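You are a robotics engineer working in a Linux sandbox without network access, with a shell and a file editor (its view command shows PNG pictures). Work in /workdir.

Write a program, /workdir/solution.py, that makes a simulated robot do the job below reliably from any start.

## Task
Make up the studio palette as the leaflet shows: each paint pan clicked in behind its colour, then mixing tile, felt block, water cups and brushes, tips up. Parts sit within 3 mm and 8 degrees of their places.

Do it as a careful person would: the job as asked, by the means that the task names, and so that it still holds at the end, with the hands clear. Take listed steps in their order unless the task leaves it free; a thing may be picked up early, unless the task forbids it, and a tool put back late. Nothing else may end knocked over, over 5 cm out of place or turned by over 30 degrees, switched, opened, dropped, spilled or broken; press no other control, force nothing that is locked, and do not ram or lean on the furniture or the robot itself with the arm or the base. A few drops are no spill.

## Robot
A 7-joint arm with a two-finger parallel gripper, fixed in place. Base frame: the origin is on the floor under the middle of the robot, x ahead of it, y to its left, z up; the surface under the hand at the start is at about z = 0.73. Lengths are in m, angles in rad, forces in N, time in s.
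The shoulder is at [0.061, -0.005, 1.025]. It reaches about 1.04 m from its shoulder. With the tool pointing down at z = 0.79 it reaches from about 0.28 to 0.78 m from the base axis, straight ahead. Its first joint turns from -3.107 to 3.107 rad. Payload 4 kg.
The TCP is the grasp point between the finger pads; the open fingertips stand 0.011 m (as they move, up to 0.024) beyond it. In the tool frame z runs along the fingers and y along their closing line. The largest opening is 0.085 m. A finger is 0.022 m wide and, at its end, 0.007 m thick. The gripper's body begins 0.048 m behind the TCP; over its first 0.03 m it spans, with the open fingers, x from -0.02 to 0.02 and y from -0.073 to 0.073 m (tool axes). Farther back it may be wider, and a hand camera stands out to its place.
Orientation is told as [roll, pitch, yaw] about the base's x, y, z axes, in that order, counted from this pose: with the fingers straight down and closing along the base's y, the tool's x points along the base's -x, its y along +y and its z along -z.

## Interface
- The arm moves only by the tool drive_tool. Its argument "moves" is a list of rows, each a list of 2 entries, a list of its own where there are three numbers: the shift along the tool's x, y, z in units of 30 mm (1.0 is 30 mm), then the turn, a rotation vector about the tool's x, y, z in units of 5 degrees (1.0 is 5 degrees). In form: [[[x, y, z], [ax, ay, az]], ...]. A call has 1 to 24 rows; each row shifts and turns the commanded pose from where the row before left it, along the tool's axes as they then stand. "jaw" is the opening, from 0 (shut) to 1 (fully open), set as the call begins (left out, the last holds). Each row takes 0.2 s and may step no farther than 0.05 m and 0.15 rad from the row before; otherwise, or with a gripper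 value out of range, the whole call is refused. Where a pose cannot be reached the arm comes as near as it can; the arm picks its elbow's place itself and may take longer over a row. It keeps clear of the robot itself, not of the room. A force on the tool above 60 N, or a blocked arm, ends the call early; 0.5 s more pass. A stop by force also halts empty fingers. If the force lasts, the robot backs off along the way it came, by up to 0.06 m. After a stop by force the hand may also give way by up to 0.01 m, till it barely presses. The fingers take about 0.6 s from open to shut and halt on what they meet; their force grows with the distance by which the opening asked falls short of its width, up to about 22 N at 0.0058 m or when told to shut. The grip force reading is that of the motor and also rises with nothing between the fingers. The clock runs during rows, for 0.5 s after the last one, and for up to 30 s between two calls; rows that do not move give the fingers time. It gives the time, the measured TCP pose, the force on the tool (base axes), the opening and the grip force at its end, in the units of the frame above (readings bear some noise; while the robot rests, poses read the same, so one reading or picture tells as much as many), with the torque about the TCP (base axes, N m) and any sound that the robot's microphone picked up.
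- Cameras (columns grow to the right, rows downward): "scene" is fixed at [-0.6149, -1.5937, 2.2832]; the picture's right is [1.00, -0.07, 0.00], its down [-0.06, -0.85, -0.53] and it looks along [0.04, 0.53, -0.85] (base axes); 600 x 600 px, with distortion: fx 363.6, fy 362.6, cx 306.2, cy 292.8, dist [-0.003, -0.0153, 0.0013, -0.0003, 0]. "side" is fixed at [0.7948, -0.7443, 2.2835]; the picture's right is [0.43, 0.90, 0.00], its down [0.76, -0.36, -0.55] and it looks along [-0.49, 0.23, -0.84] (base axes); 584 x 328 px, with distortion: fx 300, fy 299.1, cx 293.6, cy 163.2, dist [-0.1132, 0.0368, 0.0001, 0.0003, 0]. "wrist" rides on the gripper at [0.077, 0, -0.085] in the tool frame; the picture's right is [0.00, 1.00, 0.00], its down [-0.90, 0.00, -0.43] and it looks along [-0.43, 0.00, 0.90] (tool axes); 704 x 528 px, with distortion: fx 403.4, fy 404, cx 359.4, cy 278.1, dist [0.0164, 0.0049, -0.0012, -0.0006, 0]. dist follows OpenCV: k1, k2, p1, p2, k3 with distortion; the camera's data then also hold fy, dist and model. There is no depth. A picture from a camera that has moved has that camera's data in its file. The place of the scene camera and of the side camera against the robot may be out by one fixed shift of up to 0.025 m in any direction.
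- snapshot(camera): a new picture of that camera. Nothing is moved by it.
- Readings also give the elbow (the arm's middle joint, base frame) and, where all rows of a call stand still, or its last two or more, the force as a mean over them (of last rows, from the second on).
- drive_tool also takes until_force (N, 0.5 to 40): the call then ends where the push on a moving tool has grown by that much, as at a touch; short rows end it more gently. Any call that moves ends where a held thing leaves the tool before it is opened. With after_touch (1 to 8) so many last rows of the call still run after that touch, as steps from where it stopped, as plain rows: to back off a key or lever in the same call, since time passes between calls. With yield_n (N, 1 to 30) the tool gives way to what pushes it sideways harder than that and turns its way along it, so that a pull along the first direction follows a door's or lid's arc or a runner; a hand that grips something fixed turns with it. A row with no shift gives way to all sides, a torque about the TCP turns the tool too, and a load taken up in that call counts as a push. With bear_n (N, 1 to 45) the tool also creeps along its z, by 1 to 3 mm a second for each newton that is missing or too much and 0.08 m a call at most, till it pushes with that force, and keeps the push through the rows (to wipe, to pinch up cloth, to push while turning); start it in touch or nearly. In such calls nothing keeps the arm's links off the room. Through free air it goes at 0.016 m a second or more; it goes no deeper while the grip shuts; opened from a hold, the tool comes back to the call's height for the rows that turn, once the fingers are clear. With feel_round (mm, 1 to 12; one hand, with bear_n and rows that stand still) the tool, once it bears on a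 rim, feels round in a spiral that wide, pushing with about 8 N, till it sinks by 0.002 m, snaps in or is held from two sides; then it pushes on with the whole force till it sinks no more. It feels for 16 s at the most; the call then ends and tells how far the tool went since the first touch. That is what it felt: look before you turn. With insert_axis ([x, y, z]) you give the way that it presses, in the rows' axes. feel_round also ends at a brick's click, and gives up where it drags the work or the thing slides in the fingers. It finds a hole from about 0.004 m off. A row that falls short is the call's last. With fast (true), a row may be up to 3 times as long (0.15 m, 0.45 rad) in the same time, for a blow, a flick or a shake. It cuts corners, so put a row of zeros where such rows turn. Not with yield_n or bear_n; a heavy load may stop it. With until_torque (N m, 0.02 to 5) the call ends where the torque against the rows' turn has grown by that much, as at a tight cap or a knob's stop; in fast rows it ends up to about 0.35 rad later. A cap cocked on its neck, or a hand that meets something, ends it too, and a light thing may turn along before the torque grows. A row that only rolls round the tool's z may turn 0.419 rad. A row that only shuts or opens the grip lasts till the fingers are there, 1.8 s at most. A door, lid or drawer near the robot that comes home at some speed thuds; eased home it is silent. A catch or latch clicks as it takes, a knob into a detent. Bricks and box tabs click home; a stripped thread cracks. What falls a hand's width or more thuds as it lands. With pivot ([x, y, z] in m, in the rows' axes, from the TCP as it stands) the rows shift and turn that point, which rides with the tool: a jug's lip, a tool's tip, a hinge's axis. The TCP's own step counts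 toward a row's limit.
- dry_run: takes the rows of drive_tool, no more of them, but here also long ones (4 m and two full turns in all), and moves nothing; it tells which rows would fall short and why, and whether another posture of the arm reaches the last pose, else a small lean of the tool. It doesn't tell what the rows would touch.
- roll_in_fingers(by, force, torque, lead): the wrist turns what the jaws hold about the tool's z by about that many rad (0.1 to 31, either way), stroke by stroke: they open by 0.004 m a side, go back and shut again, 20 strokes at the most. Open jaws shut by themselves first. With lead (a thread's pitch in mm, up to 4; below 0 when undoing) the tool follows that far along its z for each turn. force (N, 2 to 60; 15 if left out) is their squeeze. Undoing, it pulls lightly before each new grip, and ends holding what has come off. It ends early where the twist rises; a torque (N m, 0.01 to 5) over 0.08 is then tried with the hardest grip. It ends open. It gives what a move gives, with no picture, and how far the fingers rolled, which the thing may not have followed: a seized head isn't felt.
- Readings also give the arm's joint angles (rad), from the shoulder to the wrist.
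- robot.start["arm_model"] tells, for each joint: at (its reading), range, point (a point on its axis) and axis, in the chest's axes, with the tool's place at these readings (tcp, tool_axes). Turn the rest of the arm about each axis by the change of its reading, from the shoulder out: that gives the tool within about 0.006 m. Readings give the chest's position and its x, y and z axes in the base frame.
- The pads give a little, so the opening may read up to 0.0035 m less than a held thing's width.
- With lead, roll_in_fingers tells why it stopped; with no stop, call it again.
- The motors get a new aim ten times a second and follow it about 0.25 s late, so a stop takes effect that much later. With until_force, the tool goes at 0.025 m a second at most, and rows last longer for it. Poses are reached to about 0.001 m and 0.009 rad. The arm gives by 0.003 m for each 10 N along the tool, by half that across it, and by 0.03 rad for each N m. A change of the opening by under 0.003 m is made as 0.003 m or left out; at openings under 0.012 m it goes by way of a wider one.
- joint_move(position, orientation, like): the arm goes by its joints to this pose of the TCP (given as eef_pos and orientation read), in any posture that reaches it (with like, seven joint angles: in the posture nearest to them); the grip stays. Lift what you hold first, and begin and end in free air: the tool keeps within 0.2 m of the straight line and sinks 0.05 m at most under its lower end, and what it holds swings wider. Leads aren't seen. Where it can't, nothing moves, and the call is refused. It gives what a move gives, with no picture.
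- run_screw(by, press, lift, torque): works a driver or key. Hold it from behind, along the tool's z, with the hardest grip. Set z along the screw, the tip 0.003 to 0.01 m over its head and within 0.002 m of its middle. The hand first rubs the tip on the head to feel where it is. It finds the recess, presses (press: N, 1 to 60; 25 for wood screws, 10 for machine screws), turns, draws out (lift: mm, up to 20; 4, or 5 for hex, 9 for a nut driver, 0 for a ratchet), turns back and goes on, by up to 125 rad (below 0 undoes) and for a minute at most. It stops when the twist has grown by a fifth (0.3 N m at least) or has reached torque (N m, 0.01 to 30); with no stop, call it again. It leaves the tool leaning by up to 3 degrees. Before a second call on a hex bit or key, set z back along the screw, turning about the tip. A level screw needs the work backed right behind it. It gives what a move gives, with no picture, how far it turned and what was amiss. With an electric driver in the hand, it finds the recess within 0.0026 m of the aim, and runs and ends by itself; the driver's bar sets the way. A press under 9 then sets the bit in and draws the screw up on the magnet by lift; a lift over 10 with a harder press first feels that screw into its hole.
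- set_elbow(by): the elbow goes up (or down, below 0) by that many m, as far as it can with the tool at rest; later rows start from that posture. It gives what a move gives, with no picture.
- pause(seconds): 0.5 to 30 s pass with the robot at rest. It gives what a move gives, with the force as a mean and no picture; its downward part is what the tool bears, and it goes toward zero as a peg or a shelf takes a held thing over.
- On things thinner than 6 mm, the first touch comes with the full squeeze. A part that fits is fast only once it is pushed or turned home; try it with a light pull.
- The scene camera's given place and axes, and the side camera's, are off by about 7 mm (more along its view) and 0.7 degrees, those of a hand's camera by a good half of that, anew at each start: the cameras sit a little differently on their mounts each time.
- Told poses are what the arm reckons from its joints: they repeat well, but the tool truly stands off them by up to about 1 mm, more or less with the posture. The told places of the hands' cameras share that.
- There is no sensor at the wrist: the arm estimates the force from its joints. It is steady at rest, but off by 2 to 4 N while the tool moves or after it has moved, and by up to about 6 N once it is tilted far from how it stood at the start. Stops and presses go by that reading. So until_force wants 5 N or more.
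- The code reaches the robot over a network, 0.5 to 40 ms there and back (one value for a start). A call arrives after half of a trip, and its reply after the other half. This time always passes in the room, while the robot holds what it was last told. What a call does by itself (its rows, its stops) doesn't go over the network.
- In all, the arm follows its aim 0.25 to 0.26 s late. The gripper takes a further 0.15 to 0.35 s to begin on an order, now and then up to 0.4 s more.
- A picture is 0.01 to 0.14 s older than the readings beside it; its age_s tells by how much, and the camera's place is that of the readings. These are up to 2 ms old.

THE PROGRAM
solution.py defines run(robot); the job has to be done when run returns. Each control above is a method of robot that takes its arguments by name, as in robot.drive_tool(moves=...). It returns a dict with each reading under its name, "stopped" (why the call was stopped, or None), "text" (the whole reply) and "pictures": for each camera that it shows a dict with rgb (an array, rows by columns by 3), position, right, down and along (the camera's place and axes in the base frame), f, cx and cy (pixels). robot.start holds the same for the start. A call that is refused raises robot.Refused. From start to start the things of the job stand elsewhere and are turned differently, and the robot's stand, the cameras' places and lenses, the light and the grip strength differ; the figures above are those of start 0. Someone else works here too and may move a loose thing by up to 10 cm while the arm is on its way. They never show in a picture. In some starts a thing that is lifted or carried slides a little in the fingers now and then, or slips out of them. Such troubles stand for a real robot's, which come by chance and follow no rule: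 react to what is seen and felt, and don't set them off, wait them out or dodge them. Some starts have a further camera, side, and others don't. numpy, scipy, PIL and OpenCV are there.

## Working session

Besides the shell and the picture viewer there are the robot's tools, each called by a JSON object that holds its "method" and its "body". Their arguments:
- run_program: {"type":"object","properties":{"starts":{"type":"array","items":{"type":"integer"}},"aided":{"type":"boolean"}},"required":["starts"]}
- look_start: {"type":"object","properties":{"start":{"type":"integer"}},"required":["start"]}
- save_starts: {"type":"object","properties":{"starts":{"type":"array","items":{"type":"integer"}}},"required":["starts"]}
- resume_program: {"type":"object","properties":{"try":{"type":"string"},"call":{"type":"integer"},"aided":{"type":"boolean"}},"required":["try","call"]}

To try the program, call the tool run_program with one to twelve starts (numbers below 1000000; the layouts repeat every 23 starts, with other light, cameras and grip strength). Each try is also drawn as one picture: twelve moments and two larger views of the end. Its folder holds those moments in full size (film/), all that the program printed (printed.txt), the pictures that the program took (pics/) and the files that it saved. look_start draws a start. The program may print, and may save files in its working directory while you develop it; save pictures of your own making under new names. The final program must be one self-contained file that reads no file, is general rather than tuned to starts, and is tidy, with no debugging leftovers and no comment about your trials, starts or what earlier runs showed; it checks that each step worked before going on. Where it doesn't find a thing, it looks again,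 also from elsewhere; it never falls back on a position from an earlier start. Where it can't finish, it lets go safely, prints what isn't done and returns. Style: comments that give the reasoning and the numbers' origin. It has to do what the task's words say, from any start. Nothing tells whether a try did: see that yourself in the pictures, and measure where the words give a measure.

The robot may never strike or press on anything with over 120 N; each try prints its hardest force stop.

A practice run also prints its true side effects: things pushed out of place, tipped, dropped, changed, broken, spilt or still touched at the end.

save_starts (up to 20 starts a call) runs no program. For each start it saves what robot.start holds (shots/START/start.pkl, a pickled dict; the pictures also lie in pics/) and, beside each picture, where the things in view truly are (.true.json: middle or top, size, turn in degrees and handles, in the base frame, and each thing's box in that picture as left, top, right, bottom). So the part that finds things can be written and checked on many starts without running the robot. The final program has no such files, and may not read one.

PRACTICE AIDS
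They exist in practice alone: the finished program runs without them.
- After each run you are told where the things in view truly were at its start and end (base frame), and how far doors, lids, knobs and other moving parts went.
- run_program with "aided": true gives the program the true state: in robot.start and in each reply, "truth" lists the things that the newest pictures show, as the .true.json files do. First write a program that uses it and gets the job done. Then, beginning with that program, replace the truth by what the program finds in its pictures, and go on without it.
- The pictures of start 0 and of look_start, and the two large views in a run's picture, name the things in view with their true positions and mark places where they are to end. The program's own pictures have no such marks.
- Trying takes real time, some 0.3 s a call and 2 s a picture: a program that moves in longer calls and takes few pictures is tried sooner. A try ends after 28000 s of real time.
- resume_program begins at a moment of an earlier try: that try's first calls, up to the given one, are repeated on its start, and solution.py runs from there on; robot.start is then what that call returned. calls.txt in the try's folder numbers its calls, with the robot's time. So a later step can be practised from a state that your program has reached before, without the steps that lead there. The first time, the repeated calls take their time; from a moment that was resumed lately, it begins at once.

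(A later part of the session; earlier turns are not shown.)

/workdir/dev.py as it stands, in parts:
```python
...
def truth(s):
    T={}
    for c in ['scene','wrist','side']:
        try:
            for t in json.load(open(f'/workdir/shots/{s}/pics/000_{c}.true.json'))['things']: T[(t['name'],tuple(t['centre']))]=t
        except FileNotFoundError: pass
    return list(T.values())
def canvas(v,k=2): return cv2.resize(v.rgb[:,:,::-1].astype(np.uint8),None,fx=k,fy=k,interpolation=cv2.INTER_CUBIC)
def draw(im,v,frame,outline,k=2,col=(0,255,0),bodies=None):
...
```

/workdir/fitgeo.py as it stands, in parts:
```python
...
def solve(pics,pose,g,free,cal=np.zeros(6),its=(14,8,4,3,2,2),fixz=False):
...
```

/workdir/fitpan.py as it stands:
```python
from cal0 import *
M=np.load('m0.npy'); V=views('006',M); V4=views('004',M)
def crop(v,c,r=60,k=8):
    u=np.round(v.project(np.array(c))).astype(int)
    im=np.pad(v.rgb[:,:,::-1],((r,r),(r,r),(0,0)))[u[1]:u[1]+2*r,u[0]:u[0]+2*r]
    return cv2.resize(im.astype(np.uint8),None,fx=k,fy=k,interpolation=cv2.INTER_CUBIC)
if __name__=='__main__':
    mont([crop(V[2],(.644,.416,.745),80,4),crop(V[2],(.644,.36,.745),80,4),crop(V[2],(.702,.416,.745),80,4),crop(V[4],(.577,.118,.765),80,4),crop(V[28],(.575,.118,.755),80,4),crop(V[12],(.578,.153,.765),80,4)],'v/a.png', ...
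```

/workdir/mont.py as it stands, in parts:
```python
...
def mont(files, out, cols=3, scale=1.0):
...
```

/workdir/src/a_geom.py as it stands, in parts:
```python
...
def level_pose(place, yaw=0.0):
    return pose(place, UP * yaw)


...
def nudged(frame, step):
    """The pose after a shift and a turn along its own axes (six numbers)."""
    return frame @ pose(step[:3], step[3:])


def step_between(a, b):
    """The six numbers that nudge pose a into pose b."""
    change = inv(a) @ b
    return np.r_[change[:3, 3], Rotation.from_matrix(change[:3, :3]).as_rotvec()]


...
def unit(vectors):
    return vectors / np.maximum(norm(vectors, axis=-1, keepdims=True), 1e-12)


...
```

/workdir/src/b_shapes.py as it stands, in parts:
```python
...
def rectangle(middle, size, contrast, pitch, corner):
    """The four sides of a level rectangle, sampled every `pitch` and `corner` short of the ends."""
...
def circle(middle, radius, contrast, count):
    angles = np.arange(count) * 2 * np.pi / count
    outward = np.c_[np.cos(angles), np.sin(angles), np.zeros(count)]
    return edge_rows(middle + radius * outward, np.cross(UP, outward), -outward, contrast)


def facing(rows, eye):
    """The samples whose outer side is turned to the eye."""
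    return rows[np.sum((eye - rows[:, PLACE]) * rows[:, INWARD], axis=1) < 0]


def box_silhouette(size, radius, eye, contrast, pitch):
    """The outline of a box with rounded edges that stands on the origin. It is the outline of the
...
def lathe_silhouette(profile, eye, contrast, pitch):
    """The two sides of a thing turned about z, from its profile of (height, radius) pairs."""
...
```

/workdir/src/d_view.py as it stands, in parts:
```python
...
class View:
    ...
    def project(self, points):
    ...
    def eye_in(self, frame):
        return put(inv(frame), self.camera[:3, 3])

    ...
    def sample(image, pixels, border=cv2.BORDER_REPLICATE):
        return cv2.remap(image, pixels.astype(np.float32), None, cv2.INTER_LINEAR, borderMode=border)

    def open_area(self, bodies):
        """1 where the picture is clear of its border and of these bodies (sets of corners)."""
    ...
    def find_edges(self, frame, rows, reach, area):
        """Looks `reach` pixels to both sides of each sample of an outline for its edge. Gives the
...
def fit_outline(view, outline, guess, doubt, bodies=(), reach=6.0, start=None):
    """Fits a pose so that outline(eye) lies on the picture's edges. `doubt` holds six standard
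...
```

View /workdir/v/a.png

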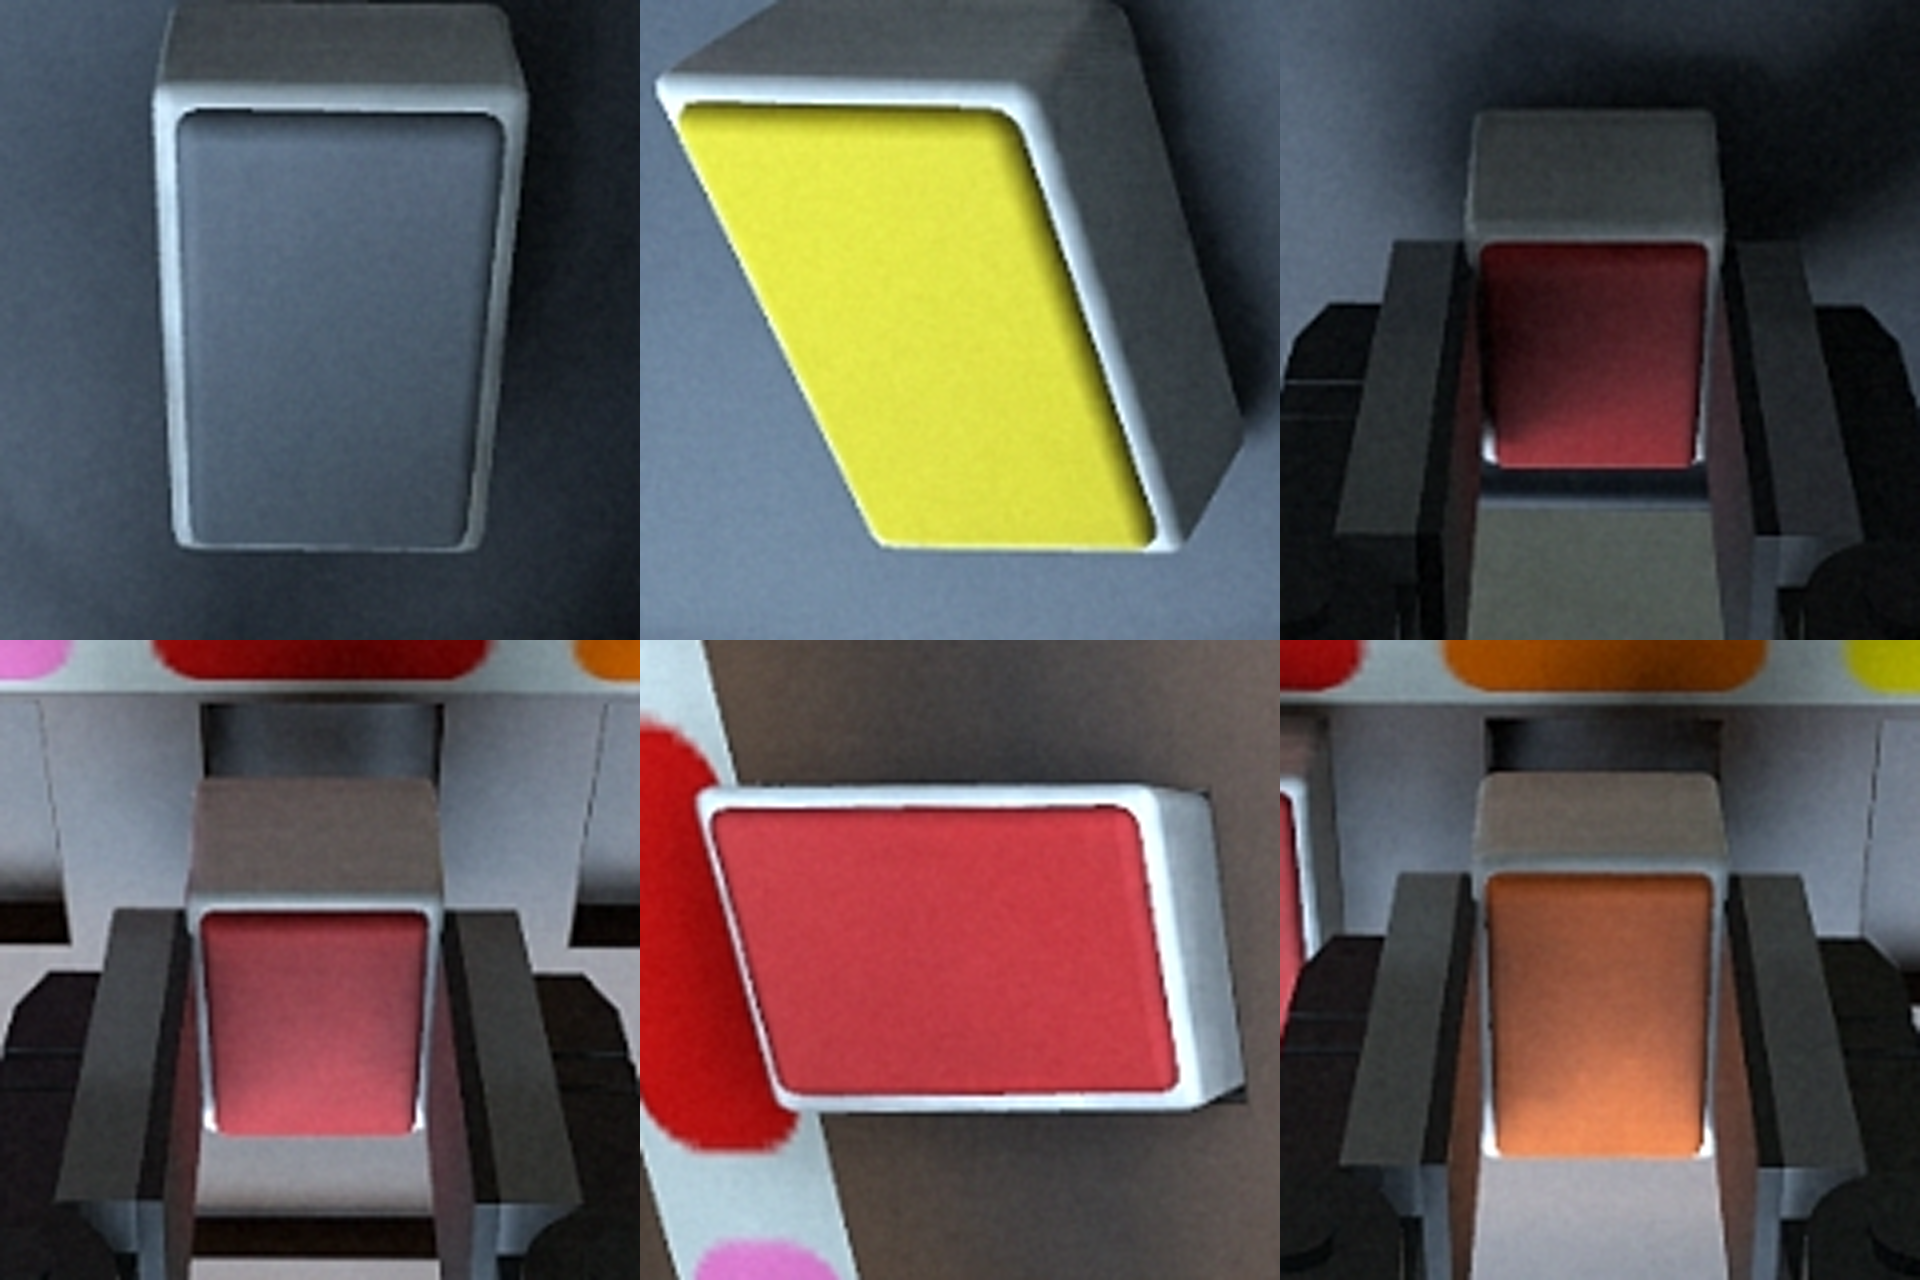

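```bash
cd /workdir && cat > shapefit.py <<'EOF'
from fitpan import *
def shapefit(make,p0,cases,sig,iters=4,doubt=np.r_[1.5*MM,1.5*MM,.5*MM,.004,.004,.1],quiet=False):
    """make(p)->outline(eye); cases=[(view,guess,bodies)]"""
    p=np.array(p0,float); n=len(p)
    for it in range(iters):
        H=np.diag(np.array(sig,float)**-2); g=H@(p-p0); ag=[]; F=[]
        for v,gs,bodies in cases:
            o=make(p); f=fit_outline(v,o,gs,doubt,bodies,5); F.append(f); ag.append(f.agreement)
            eye=v.eye_in(f.frame); rows=o(eye)
            px=v.project(put(f.frame,rows[:,PLACE])); vis=v.sample(v.open_area(bodies),px[None],cv2.BORDER_CONSTANT)[0]>.99
            r,nn,e,ok=v.find_edges(f.frame,rows,2,v.open_area(bodies))
            def m(q,st):
                R=make(q)(eye)
                if len(R)!=len(rows): return None
                return ((v.project(put(nudged(f.frame,st),R[vis][:,PLACE]))-e)*nn).sum(1)
            m0=m(p,np.zeros(6)); J=[m(p+d,np.zeros(6)) for d in np.eye(n)*1e-3]
            if any(j is None for j in J): continue
            J=np.stack([(j-m0)/1e-3 for j in J]+[(m(p,d)-m0)/1e-5 for d in np.eye(6)*1e-5],1)
            w=ok/(1+(m0/.6)**2)/.7**2; A=(J.T*w)@J; b=(J.T*w)@m0
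            A[n:,n:]+=np.diag(doubt**-2.); b[n:]+=step_between(gs,f.frame)/doubt**2
            K=A[:n,n:]@inv(A[n:,n:]); H+=A[:n,:n]-K@A[n:,:n]; g+=b[:n]-K@b[n:]
        p=p-np.linalg.solve(H,g)
        print(np.round(p,2),np.round(np.sqrt(np.diag(inv(H))),2),round(np.mean(ag),3))
    if not quiet:
        for (v,gs,b),f in zip(cases,F): print(np.round(step_between(gs,f.frame)*1e3,1),round(f.agreement,2),round(f.in_view,2))
    return p,F
def show(cases,F,o,out,cols=4,r=70,k=3,up=.008):
    ims=[]
    for (v,gs,b),f in zip(cases,F):
        im=canvas(v,k); draw(im,v,f.frame,o,k,bodies=b); u=np.round(v.project(put(f.frame,UP*up))*k).astype(int)
        ims.append(np.pad(im,((r*k,r*k),(r*k,r*k),(0,0)))[u[1]:u[1]+2*r*k,u[0]:u[0]+2*r*k])
    mont(ims,out,cols,1)
EOF
cat > sf1.py <<'EOF'
from shapefit import *
def make(p):
    L,W,h,r,cl,cw,ch,cr=p*MM
    def o(eye):
        body=box_silhouette((L,W,h),r,eye,ANY,2.1*MM)
        cake=box_silhouette((cl,cw,ch),cr,eye,DARK,2.1*MM)
        far=cake[(cake[:,2]>h)&(cake[:,5]==0)]
        near=facing(rectangle(UP*h,(cl,cw),DARK,2.1*MM,2.5*MM),eye)
        return np.vstack([body,far,near])
    return o
P=lambda x,y:level_pose((x,y,.734))
cases=[(V[i],P(*xy),V[i].hand) for i in (0,1,2) for xy in ((.644,.416),(.644,.36),(.702,.36),(.702,.304))]+[(V[i],P(.528,.304),V[i].hand) for i in (8,9)]+[(V[i],P(.586,.304),V[i].hand) for i in (8,9)]+[(V[i],P(.528,.36),V[i].hand) for i in (8,9)]+[(V[i],P(.702,.416),V[i].hand) for i in (0,1)]
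p,F=shapefit(make,[30,20,15,1.2,27,17,16,1.0],cases,[1,1,1,.5,1,1,1,.5])
show(cases,F,make(p),'v/a.png',5,60,3)
EOF
python sf1.py
```

```text
[29.99 19.95 14.71  0.98 27.66 17.67 15.66  1.24] [0.07 0.04 0.08 0.11 0.08 0.05 0.23 0.35] 0.872
[30.   19.94 14.65  0.95 27.72 17.73 15.62  1.29] [0.07 0.04 0.08 0.11 0.06 0.06 0.23 0.34] 0.955
[30.   19.94 14.63  0.94 27.72 17.73 15.61  1.28] [0.07 0.04 0.08 0.11 0.06 0.06 0.22 0.34] 0.952
[30.   19.94 14.63  0.94 27.72 17.73 15.62  1.29] [0.07 0.04 0.08 0.11 0.06 0.06 0.22 0.34] 0.951
[ 0.2  0.9  0.7 -0.3 -0.6 -4.3] 1.0 1.0
[ 0.2  0.7  0.3  2.2 -0.5 -3.1] 0.98 1.0
[ 0.5  0.4  0.3  1.2 -0.9 -3.6] 0.97 1.0
[ 0.5  0.  -0.   0.5  0.3 -2. ] 0.95 1.0
[-0.5  0.6 -0.2 -1.1 -0.4 -3.1] 1.0 1.0
[-0.5  0.5 -0.6  1.9 -0.1 -1.4] 0.98 1.0
[-0.3  0.4 -0.5  0.7  1.  -3.2] 0.99 1.0
[-0.3  0.2 -0.6 -0.4 -0.4 -2.5] 0.97 1.0
[-0.2  0.7  0.   0.8 -1.  -4. ] 0.94 1.0
[-0.3  0.4 -0.2  2.  -0.5 -2.8] 1.0 1.0
[-0.   0.3  0.   0.5 -3.1 -3.8] 0.79 1.0
[-0.3  0.2  0.1 -4.2 -2.3 -7.3] 0.83 0.67
[ 0.4  0.2 -0.   1.1  0.4 -7.5] 0.97 1.0
[ 0.1  0.3 -0.1  0.5 -0.2 -9.5] 0.99 1.0
[ 0.7  0.1  0.   0.7 -0.1 -7.6] 0.91 1.0
[ 0.2  0.2  0.1  0.9 -1.  -9.1] 0.91 1.0
[ 0.5  0.4  0.3 -0.1 -0.6 -1. ] 0.98 1.0
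[ 0.1  0.5  0.2  0.2 -1.1 -1.3] 0.99 1.0
[ 0.7  0.8  0.4 -0.  -1.4 -4.3] 0.94 1.0
[-0.3  0.5 -0.3 -0.4 -0.2 -3.9] 0.94 1.0
```

View /workdir/v/a.png

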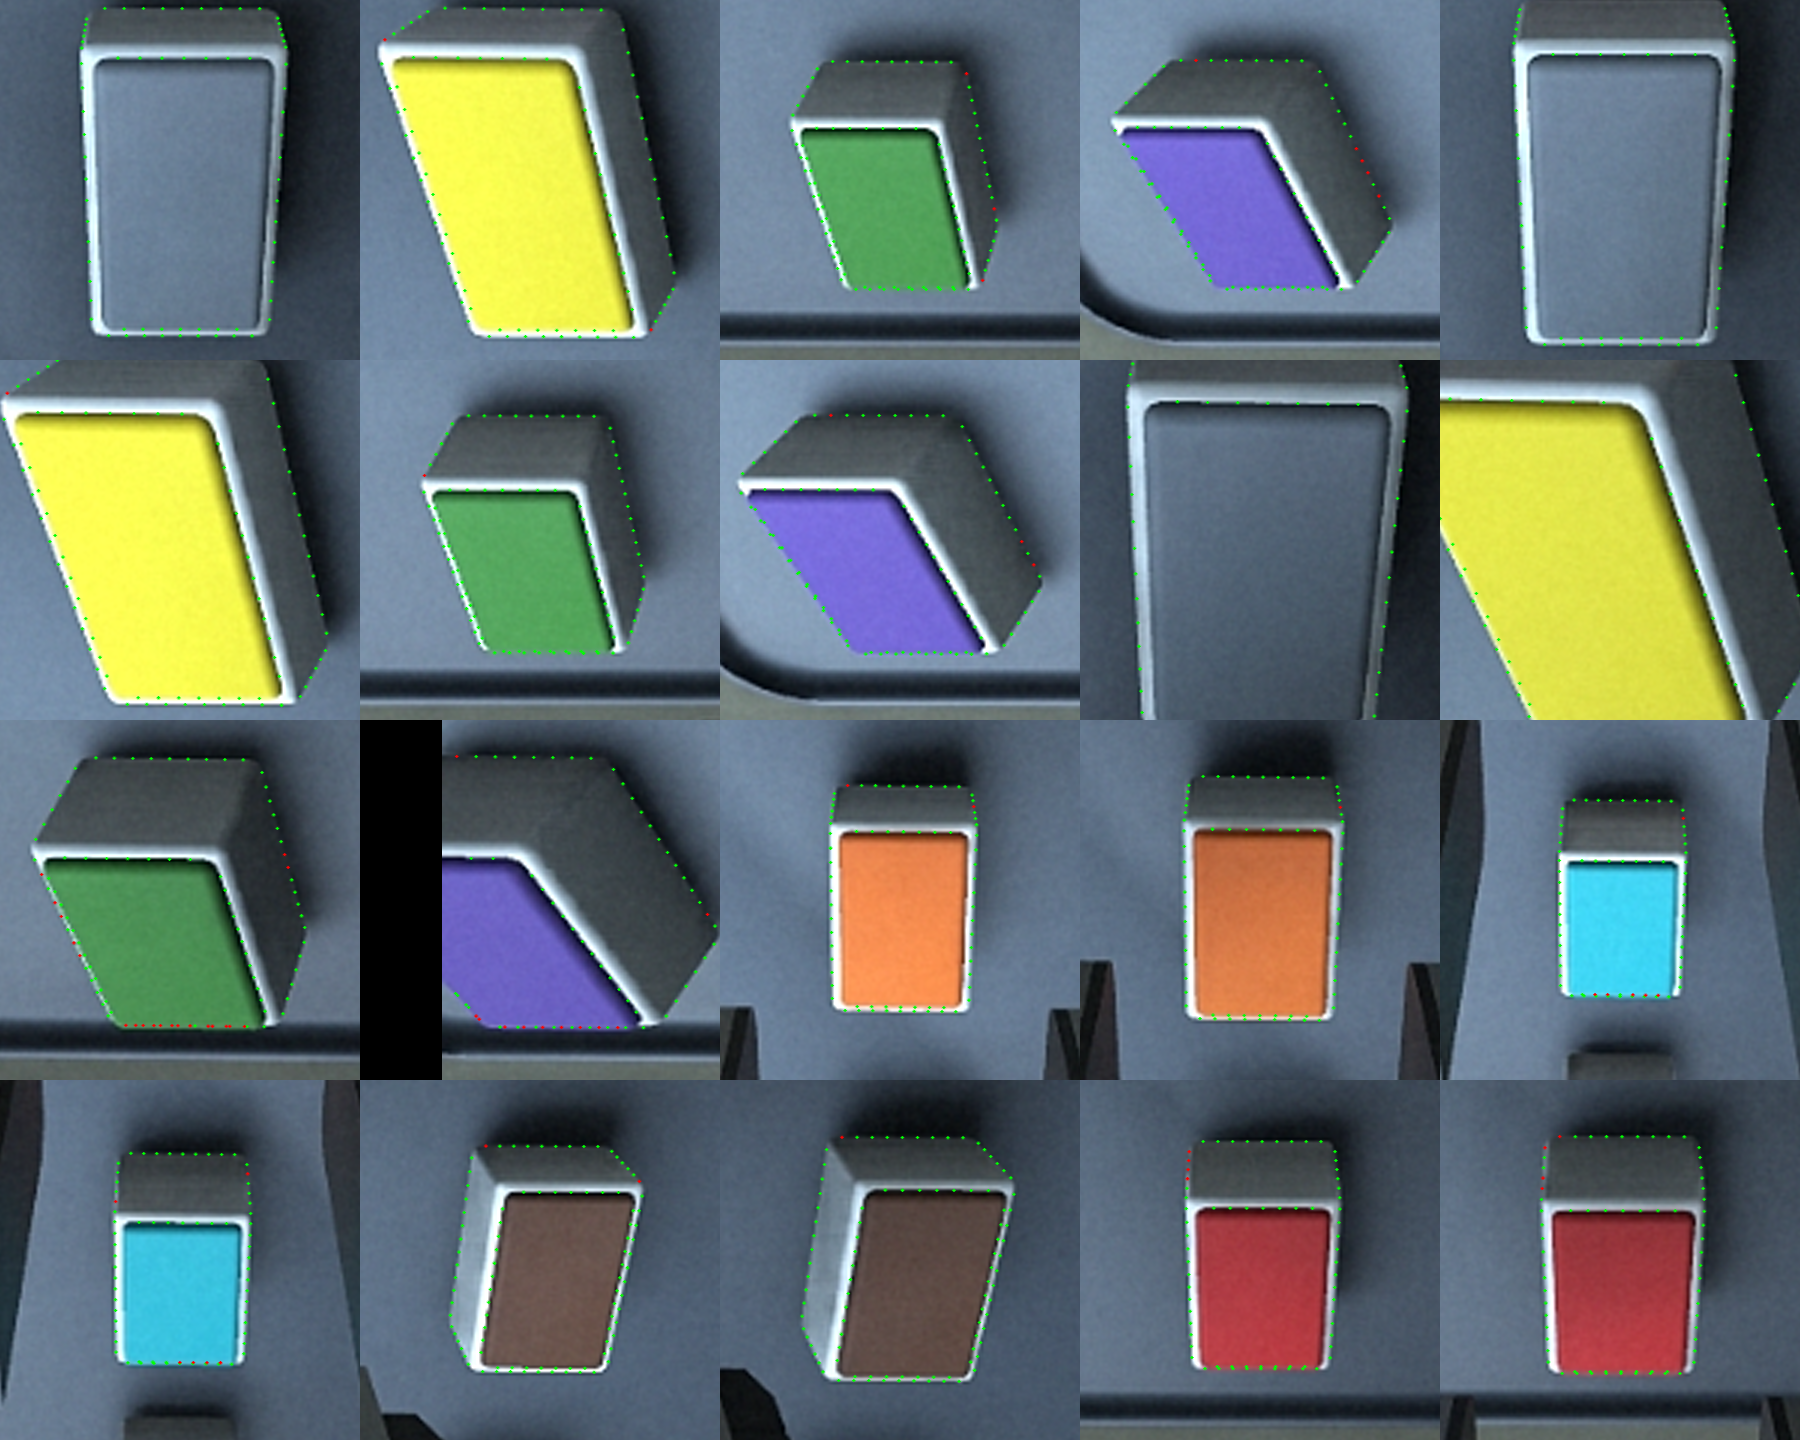

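```bash
cd /workdir && cat > sf2.py <<'EOF'
from shapefit import *
def make(p):
    L,W,h,r=p*MM
    return lambda eye: box_silhouette((L,W,h),r,eye,ANY,2.7*MM)
D=np.r_[2*MM,2*MM,.5*MM,.004,.004,.1]
T=level_pose((.583,-.221,.738),-95*DEG)
cases=[(V[i],T,V[i].hand) for i in (16,17,18)]+[(V4[i],T,V4[i].hand) for i in (10,11)]
p,F=shapefit(make,[110,38,16,3],cases,[1,1,1,1],doubt=D)
show(cases,F,make(p),'v/a.png',5,170,2)
T=level_pose((.511,-.195,.738),-20*DEG)
cases=[(V[i],T,V[i].hand) for i in (16,17,18,19,24,25,26)]+[(V4[i],T,V4[i].hand) for i in (10,11)]
p,F=shapefit(make,[46,32,22,3],cases,[1,1,1,1],doubt=D)
show(cases,F,make(p),'v/b.png',5,110,2)
mont([crop(V[i],c,90,4) for i,c in ((33,(.64,-.265,.76)),(34,(.64,-.265,.76)),(36,(.567,-.052,.78)),(17,(.666,-.184,.76)),(19,(.64,-.265,.76)),(39,(.567,-.052,.765)))],'v/c.png',3,.9)
EOF
python sf2.py
```

```text
[109.97  37.85  16.44   2.29] [0.21 0.09 0.29 0.25] 0.988
[109.96  37.83  16.4    2.13] [0.19 0.09 0.23 0.19] 0.968
[109.96  37.82  16.37   2.08] [0.19 0.09 0.23 0.19] 0.963
[109.96  37.82  16.35   2.07] [0.19 0.09 0.23 0.19] 0.963
[-0.5  0.4  0.1  0.2  2.4  3.5] 0.98 1.0
[-0.5  0.4  0.1 -0.   2.3  2.8] 1.0 1.0
[-0.4  0.7 -0.   0.1  2.3  0.4] 0.99 0.75
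[-0.8  1.1 -0.6  4.  -0.3  6.8] 0.86 1.0
[-0.2 -0.2  0.7  0.5  0.2  3. ] 0.98 1.0
[45.91 31.84 21.86  2.75] [0.11 0.09 0.18 0.23] 0.969
[45.9  31.81 21.84  2.69] [0.1  0.09 0.18 0.23] 0.968
[45.89 31.8  21.83  2.67] [0.1  0.09 0.18 0.23] 0.968
[45.89 31.8  21.83  2.67] [0.1  0.09 0.18 0.23] 0.968
[-0.1  0.7 -0.2  0.1  0.3  0.9] 1.0 1.0
[-0.1  0.5 -0.1  0.3 -0.3  0.2] 1.0 1.0
[-0.4  0.3 -0.3  0.5 -0.1 -2. ] 1.0 1.0
[-0.4  0.7 -0.7 -0.3  0.7  0.8] 1.0 1.0
[0.6 0.4 0.4 0.1 0.4 6.3] 1.0 1.0
[ 0.   0.6  0.4  0.  -0.1  4. ] 1.0 1.0
[-0.4 -0.   0.6  0.  -0.6  3.7] 1.0 0.52
[-0.3  1.  -0.1  0.  -0.2  2.9] 1.0 0.7
[-0.5  0.5  0.2 -0.8  1.2  4.1] 0.71 1.0
```

View /workdir/v/c.png

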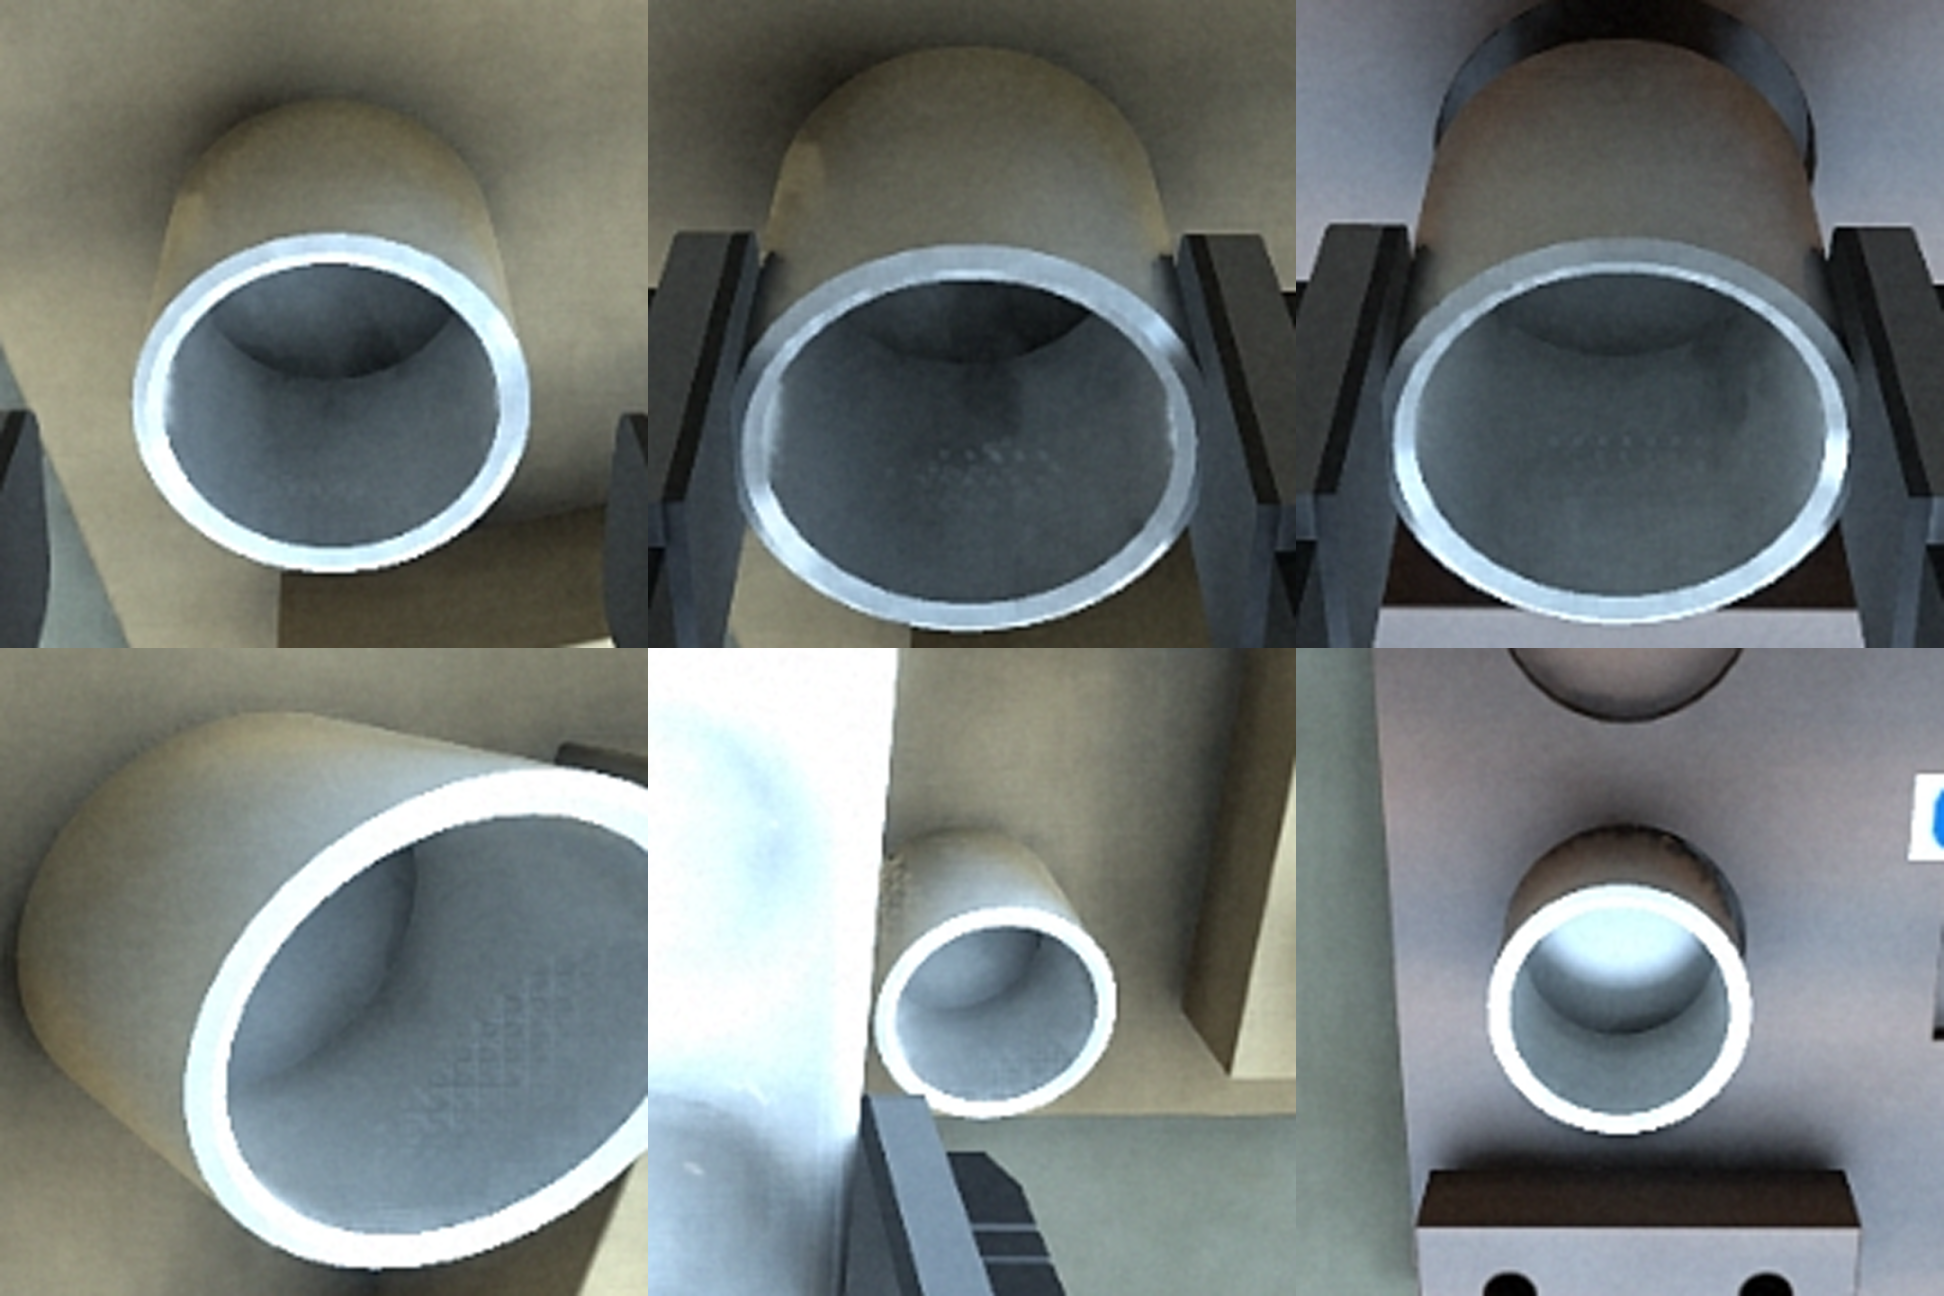

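```bash
cd /workdir && cat > sf3.py <<'EOF'
from shapefit import *
def make(p):
    ri,ro,zo,rf,rs0,rs1=p*MM
    def o(eye):
        foot=circle(np.zeros(3),rf,ANY,48)
        foot=foot[(unit(eye*[1,1,0])@foot[:,INWARD].T)<-0.45]
        return np.vstack([circle(UP*.038,ri,DARK,40),circle(UP*zo,ro,BRIGHT,40),foot,lathe_silhouette(np.array([[.004,rs0],[.028,rs1]]),eye,ANY,3.1*MM)])
    return o
D=np.r_[2*MM,2*MM,.5*MM,.004,.004,.001]
A=level_pose((.64,-.265,.738)); B=level_pose((.666,-.184,.738))
cases=[(V[i],A,V[i].hand) for i in (16,19,32,33,34)]+[(V[i],B,V[i].hand) for i in (16,17,19,32,33,34,44)]
p,F=shapefit(make,[16.5,20,37,19,19,19.7],cases,[1,1,1,1,1,1],doubt=D)
show(cases,F,make(p),'v/a.png',4,110,2,.02)
EOF
python sf3.py
cat > sf4.py <<'EOF'
from shapefit import *
# brush profile: unwrap pictures on the plane through the axis, facing the eye
def strip(v,foot,k=8):
    F=level_pose(foot); eye=v.eye_in(F); s=unit(np.cross(UP,eye))
    a,h=np.meshgrid(np.arange(-12,12,1/k)*MM,np.arange(140,-6,-1/k)*MM)
    im=v.sample(v.rgb,v.project(np.array(foot)+a[...,None]*s+h[...,None]*UP))[:,:,::-1]
    im=np.clip(im*1.4,0,255).astype(np.uint8).copy()
    for z in range(0,141,10): cv2.line(im,(0,(140-z)*k),(12,(140-z)*k),(255,255,0)); cv2.putText(im,str(z),(14,(140-z)*k+4),0,.4,(255,255,0))
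    for x in range(-10,11,2): cv2.line(im,((12+x)*k,146*k-10),((12+x)*k,146*k),(255,255,0))
    return im
tr=[t for t in truth(0) if 'brush' in t['name']]; print(tr)
b1=(.703,-.266,.738)
b2=[t['centre'] for t in tr if t['centre'][1]>-.23]; b2=(*b2[0][:2],.738) if b2 else (.708,-.196,.738)
held=lambda i:tuple(V[i].tool[:3,3]-V[42].tool[:3,3]+b1)
mont([strip(V[16],b1),strip(V[32],b1),strip(V[40],b1),strip(V[41],b1),strip(V[42],b1),strip(V[43],held(43)),strip(V[44],held(44)),strip(V[40],b2),strip(V[41],b2),strip(V[42],b2)],'v/b.png',10,1)
EOF
python sf4.py
```

```text
[16.82 20.12 37.78 19.22 19.16 19.95] [0.03 0.03 0.07 0.06 0.08 0.09] 0.73
[16.88 20.11 37.96 19.3  19.16 20.14] [0.02 0.03 0.04 0.06 0.09 0.09] 0.859
[16.89 20.11 38.   19.32 19.15 20.28] [0.02 0.03 0.04 0.06 0.09 0.08] 0.867
[16.89 20.11 38.   19.33 19.18 20.38] [0.02 0.03 0.04 0.06 0.09 0.08] 0.873
[ 0.9 -0.4  0.2  0.8  0.2 -0. ] 0.88 0.85
[ 0.2 -0.1 -0.5  1.3  0.   0. ] 0.81 0.9
[0.8 0.  0.2 1.4 1.3 0. ] 0.81 1.0
[ 1.   0.   0.2  0.3 -1.3  0. ] 0.9 1.0
[ 0.6 -0.9  0.4 -3.5 -1.6 -0. ] 0.92 0.71
[ 0.7 -0.1  0.4  2.8  3.6  0. ] 0.92 1.0
[ 1.  -0.6  0.1 -1.3 -0.8  0. ] 0.88 0.82
[-0.1 -0.1 -0.6  2.3  3.5  0. ] 0.96 1.0
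[ 0.8  0.1  0.2 -1.1  2.1  0. ] 0.83 1.0
[ 1.3  0.5  0.1  0.4 -5.6 -0. ] 0.9 1.0
[ 1.6  0.3 -0.1 -0.6 -6.8 -0. ] 0.83 0.58
[ 0.4 -0.8 -0.3 -0.3 -2.5  0. ] 0.82 1.0
[{'name': 'mop brush', 'centre': [0.709, -0.196, 0.805], 'size': [0.012, 0.012, 0.135], 'yaw': -95.0, 'tilt': 0, 'foot_top_z': [0.738, 0.873]}, {'name': 'mop brush', 'centre': [0.703, -0.266, 0.805], 'size': [0.012, 0.012, 0.135], 'yaw': -95.0, 'tilt': 0, 'foot_top_z': [0.738, 0.873]}]
```

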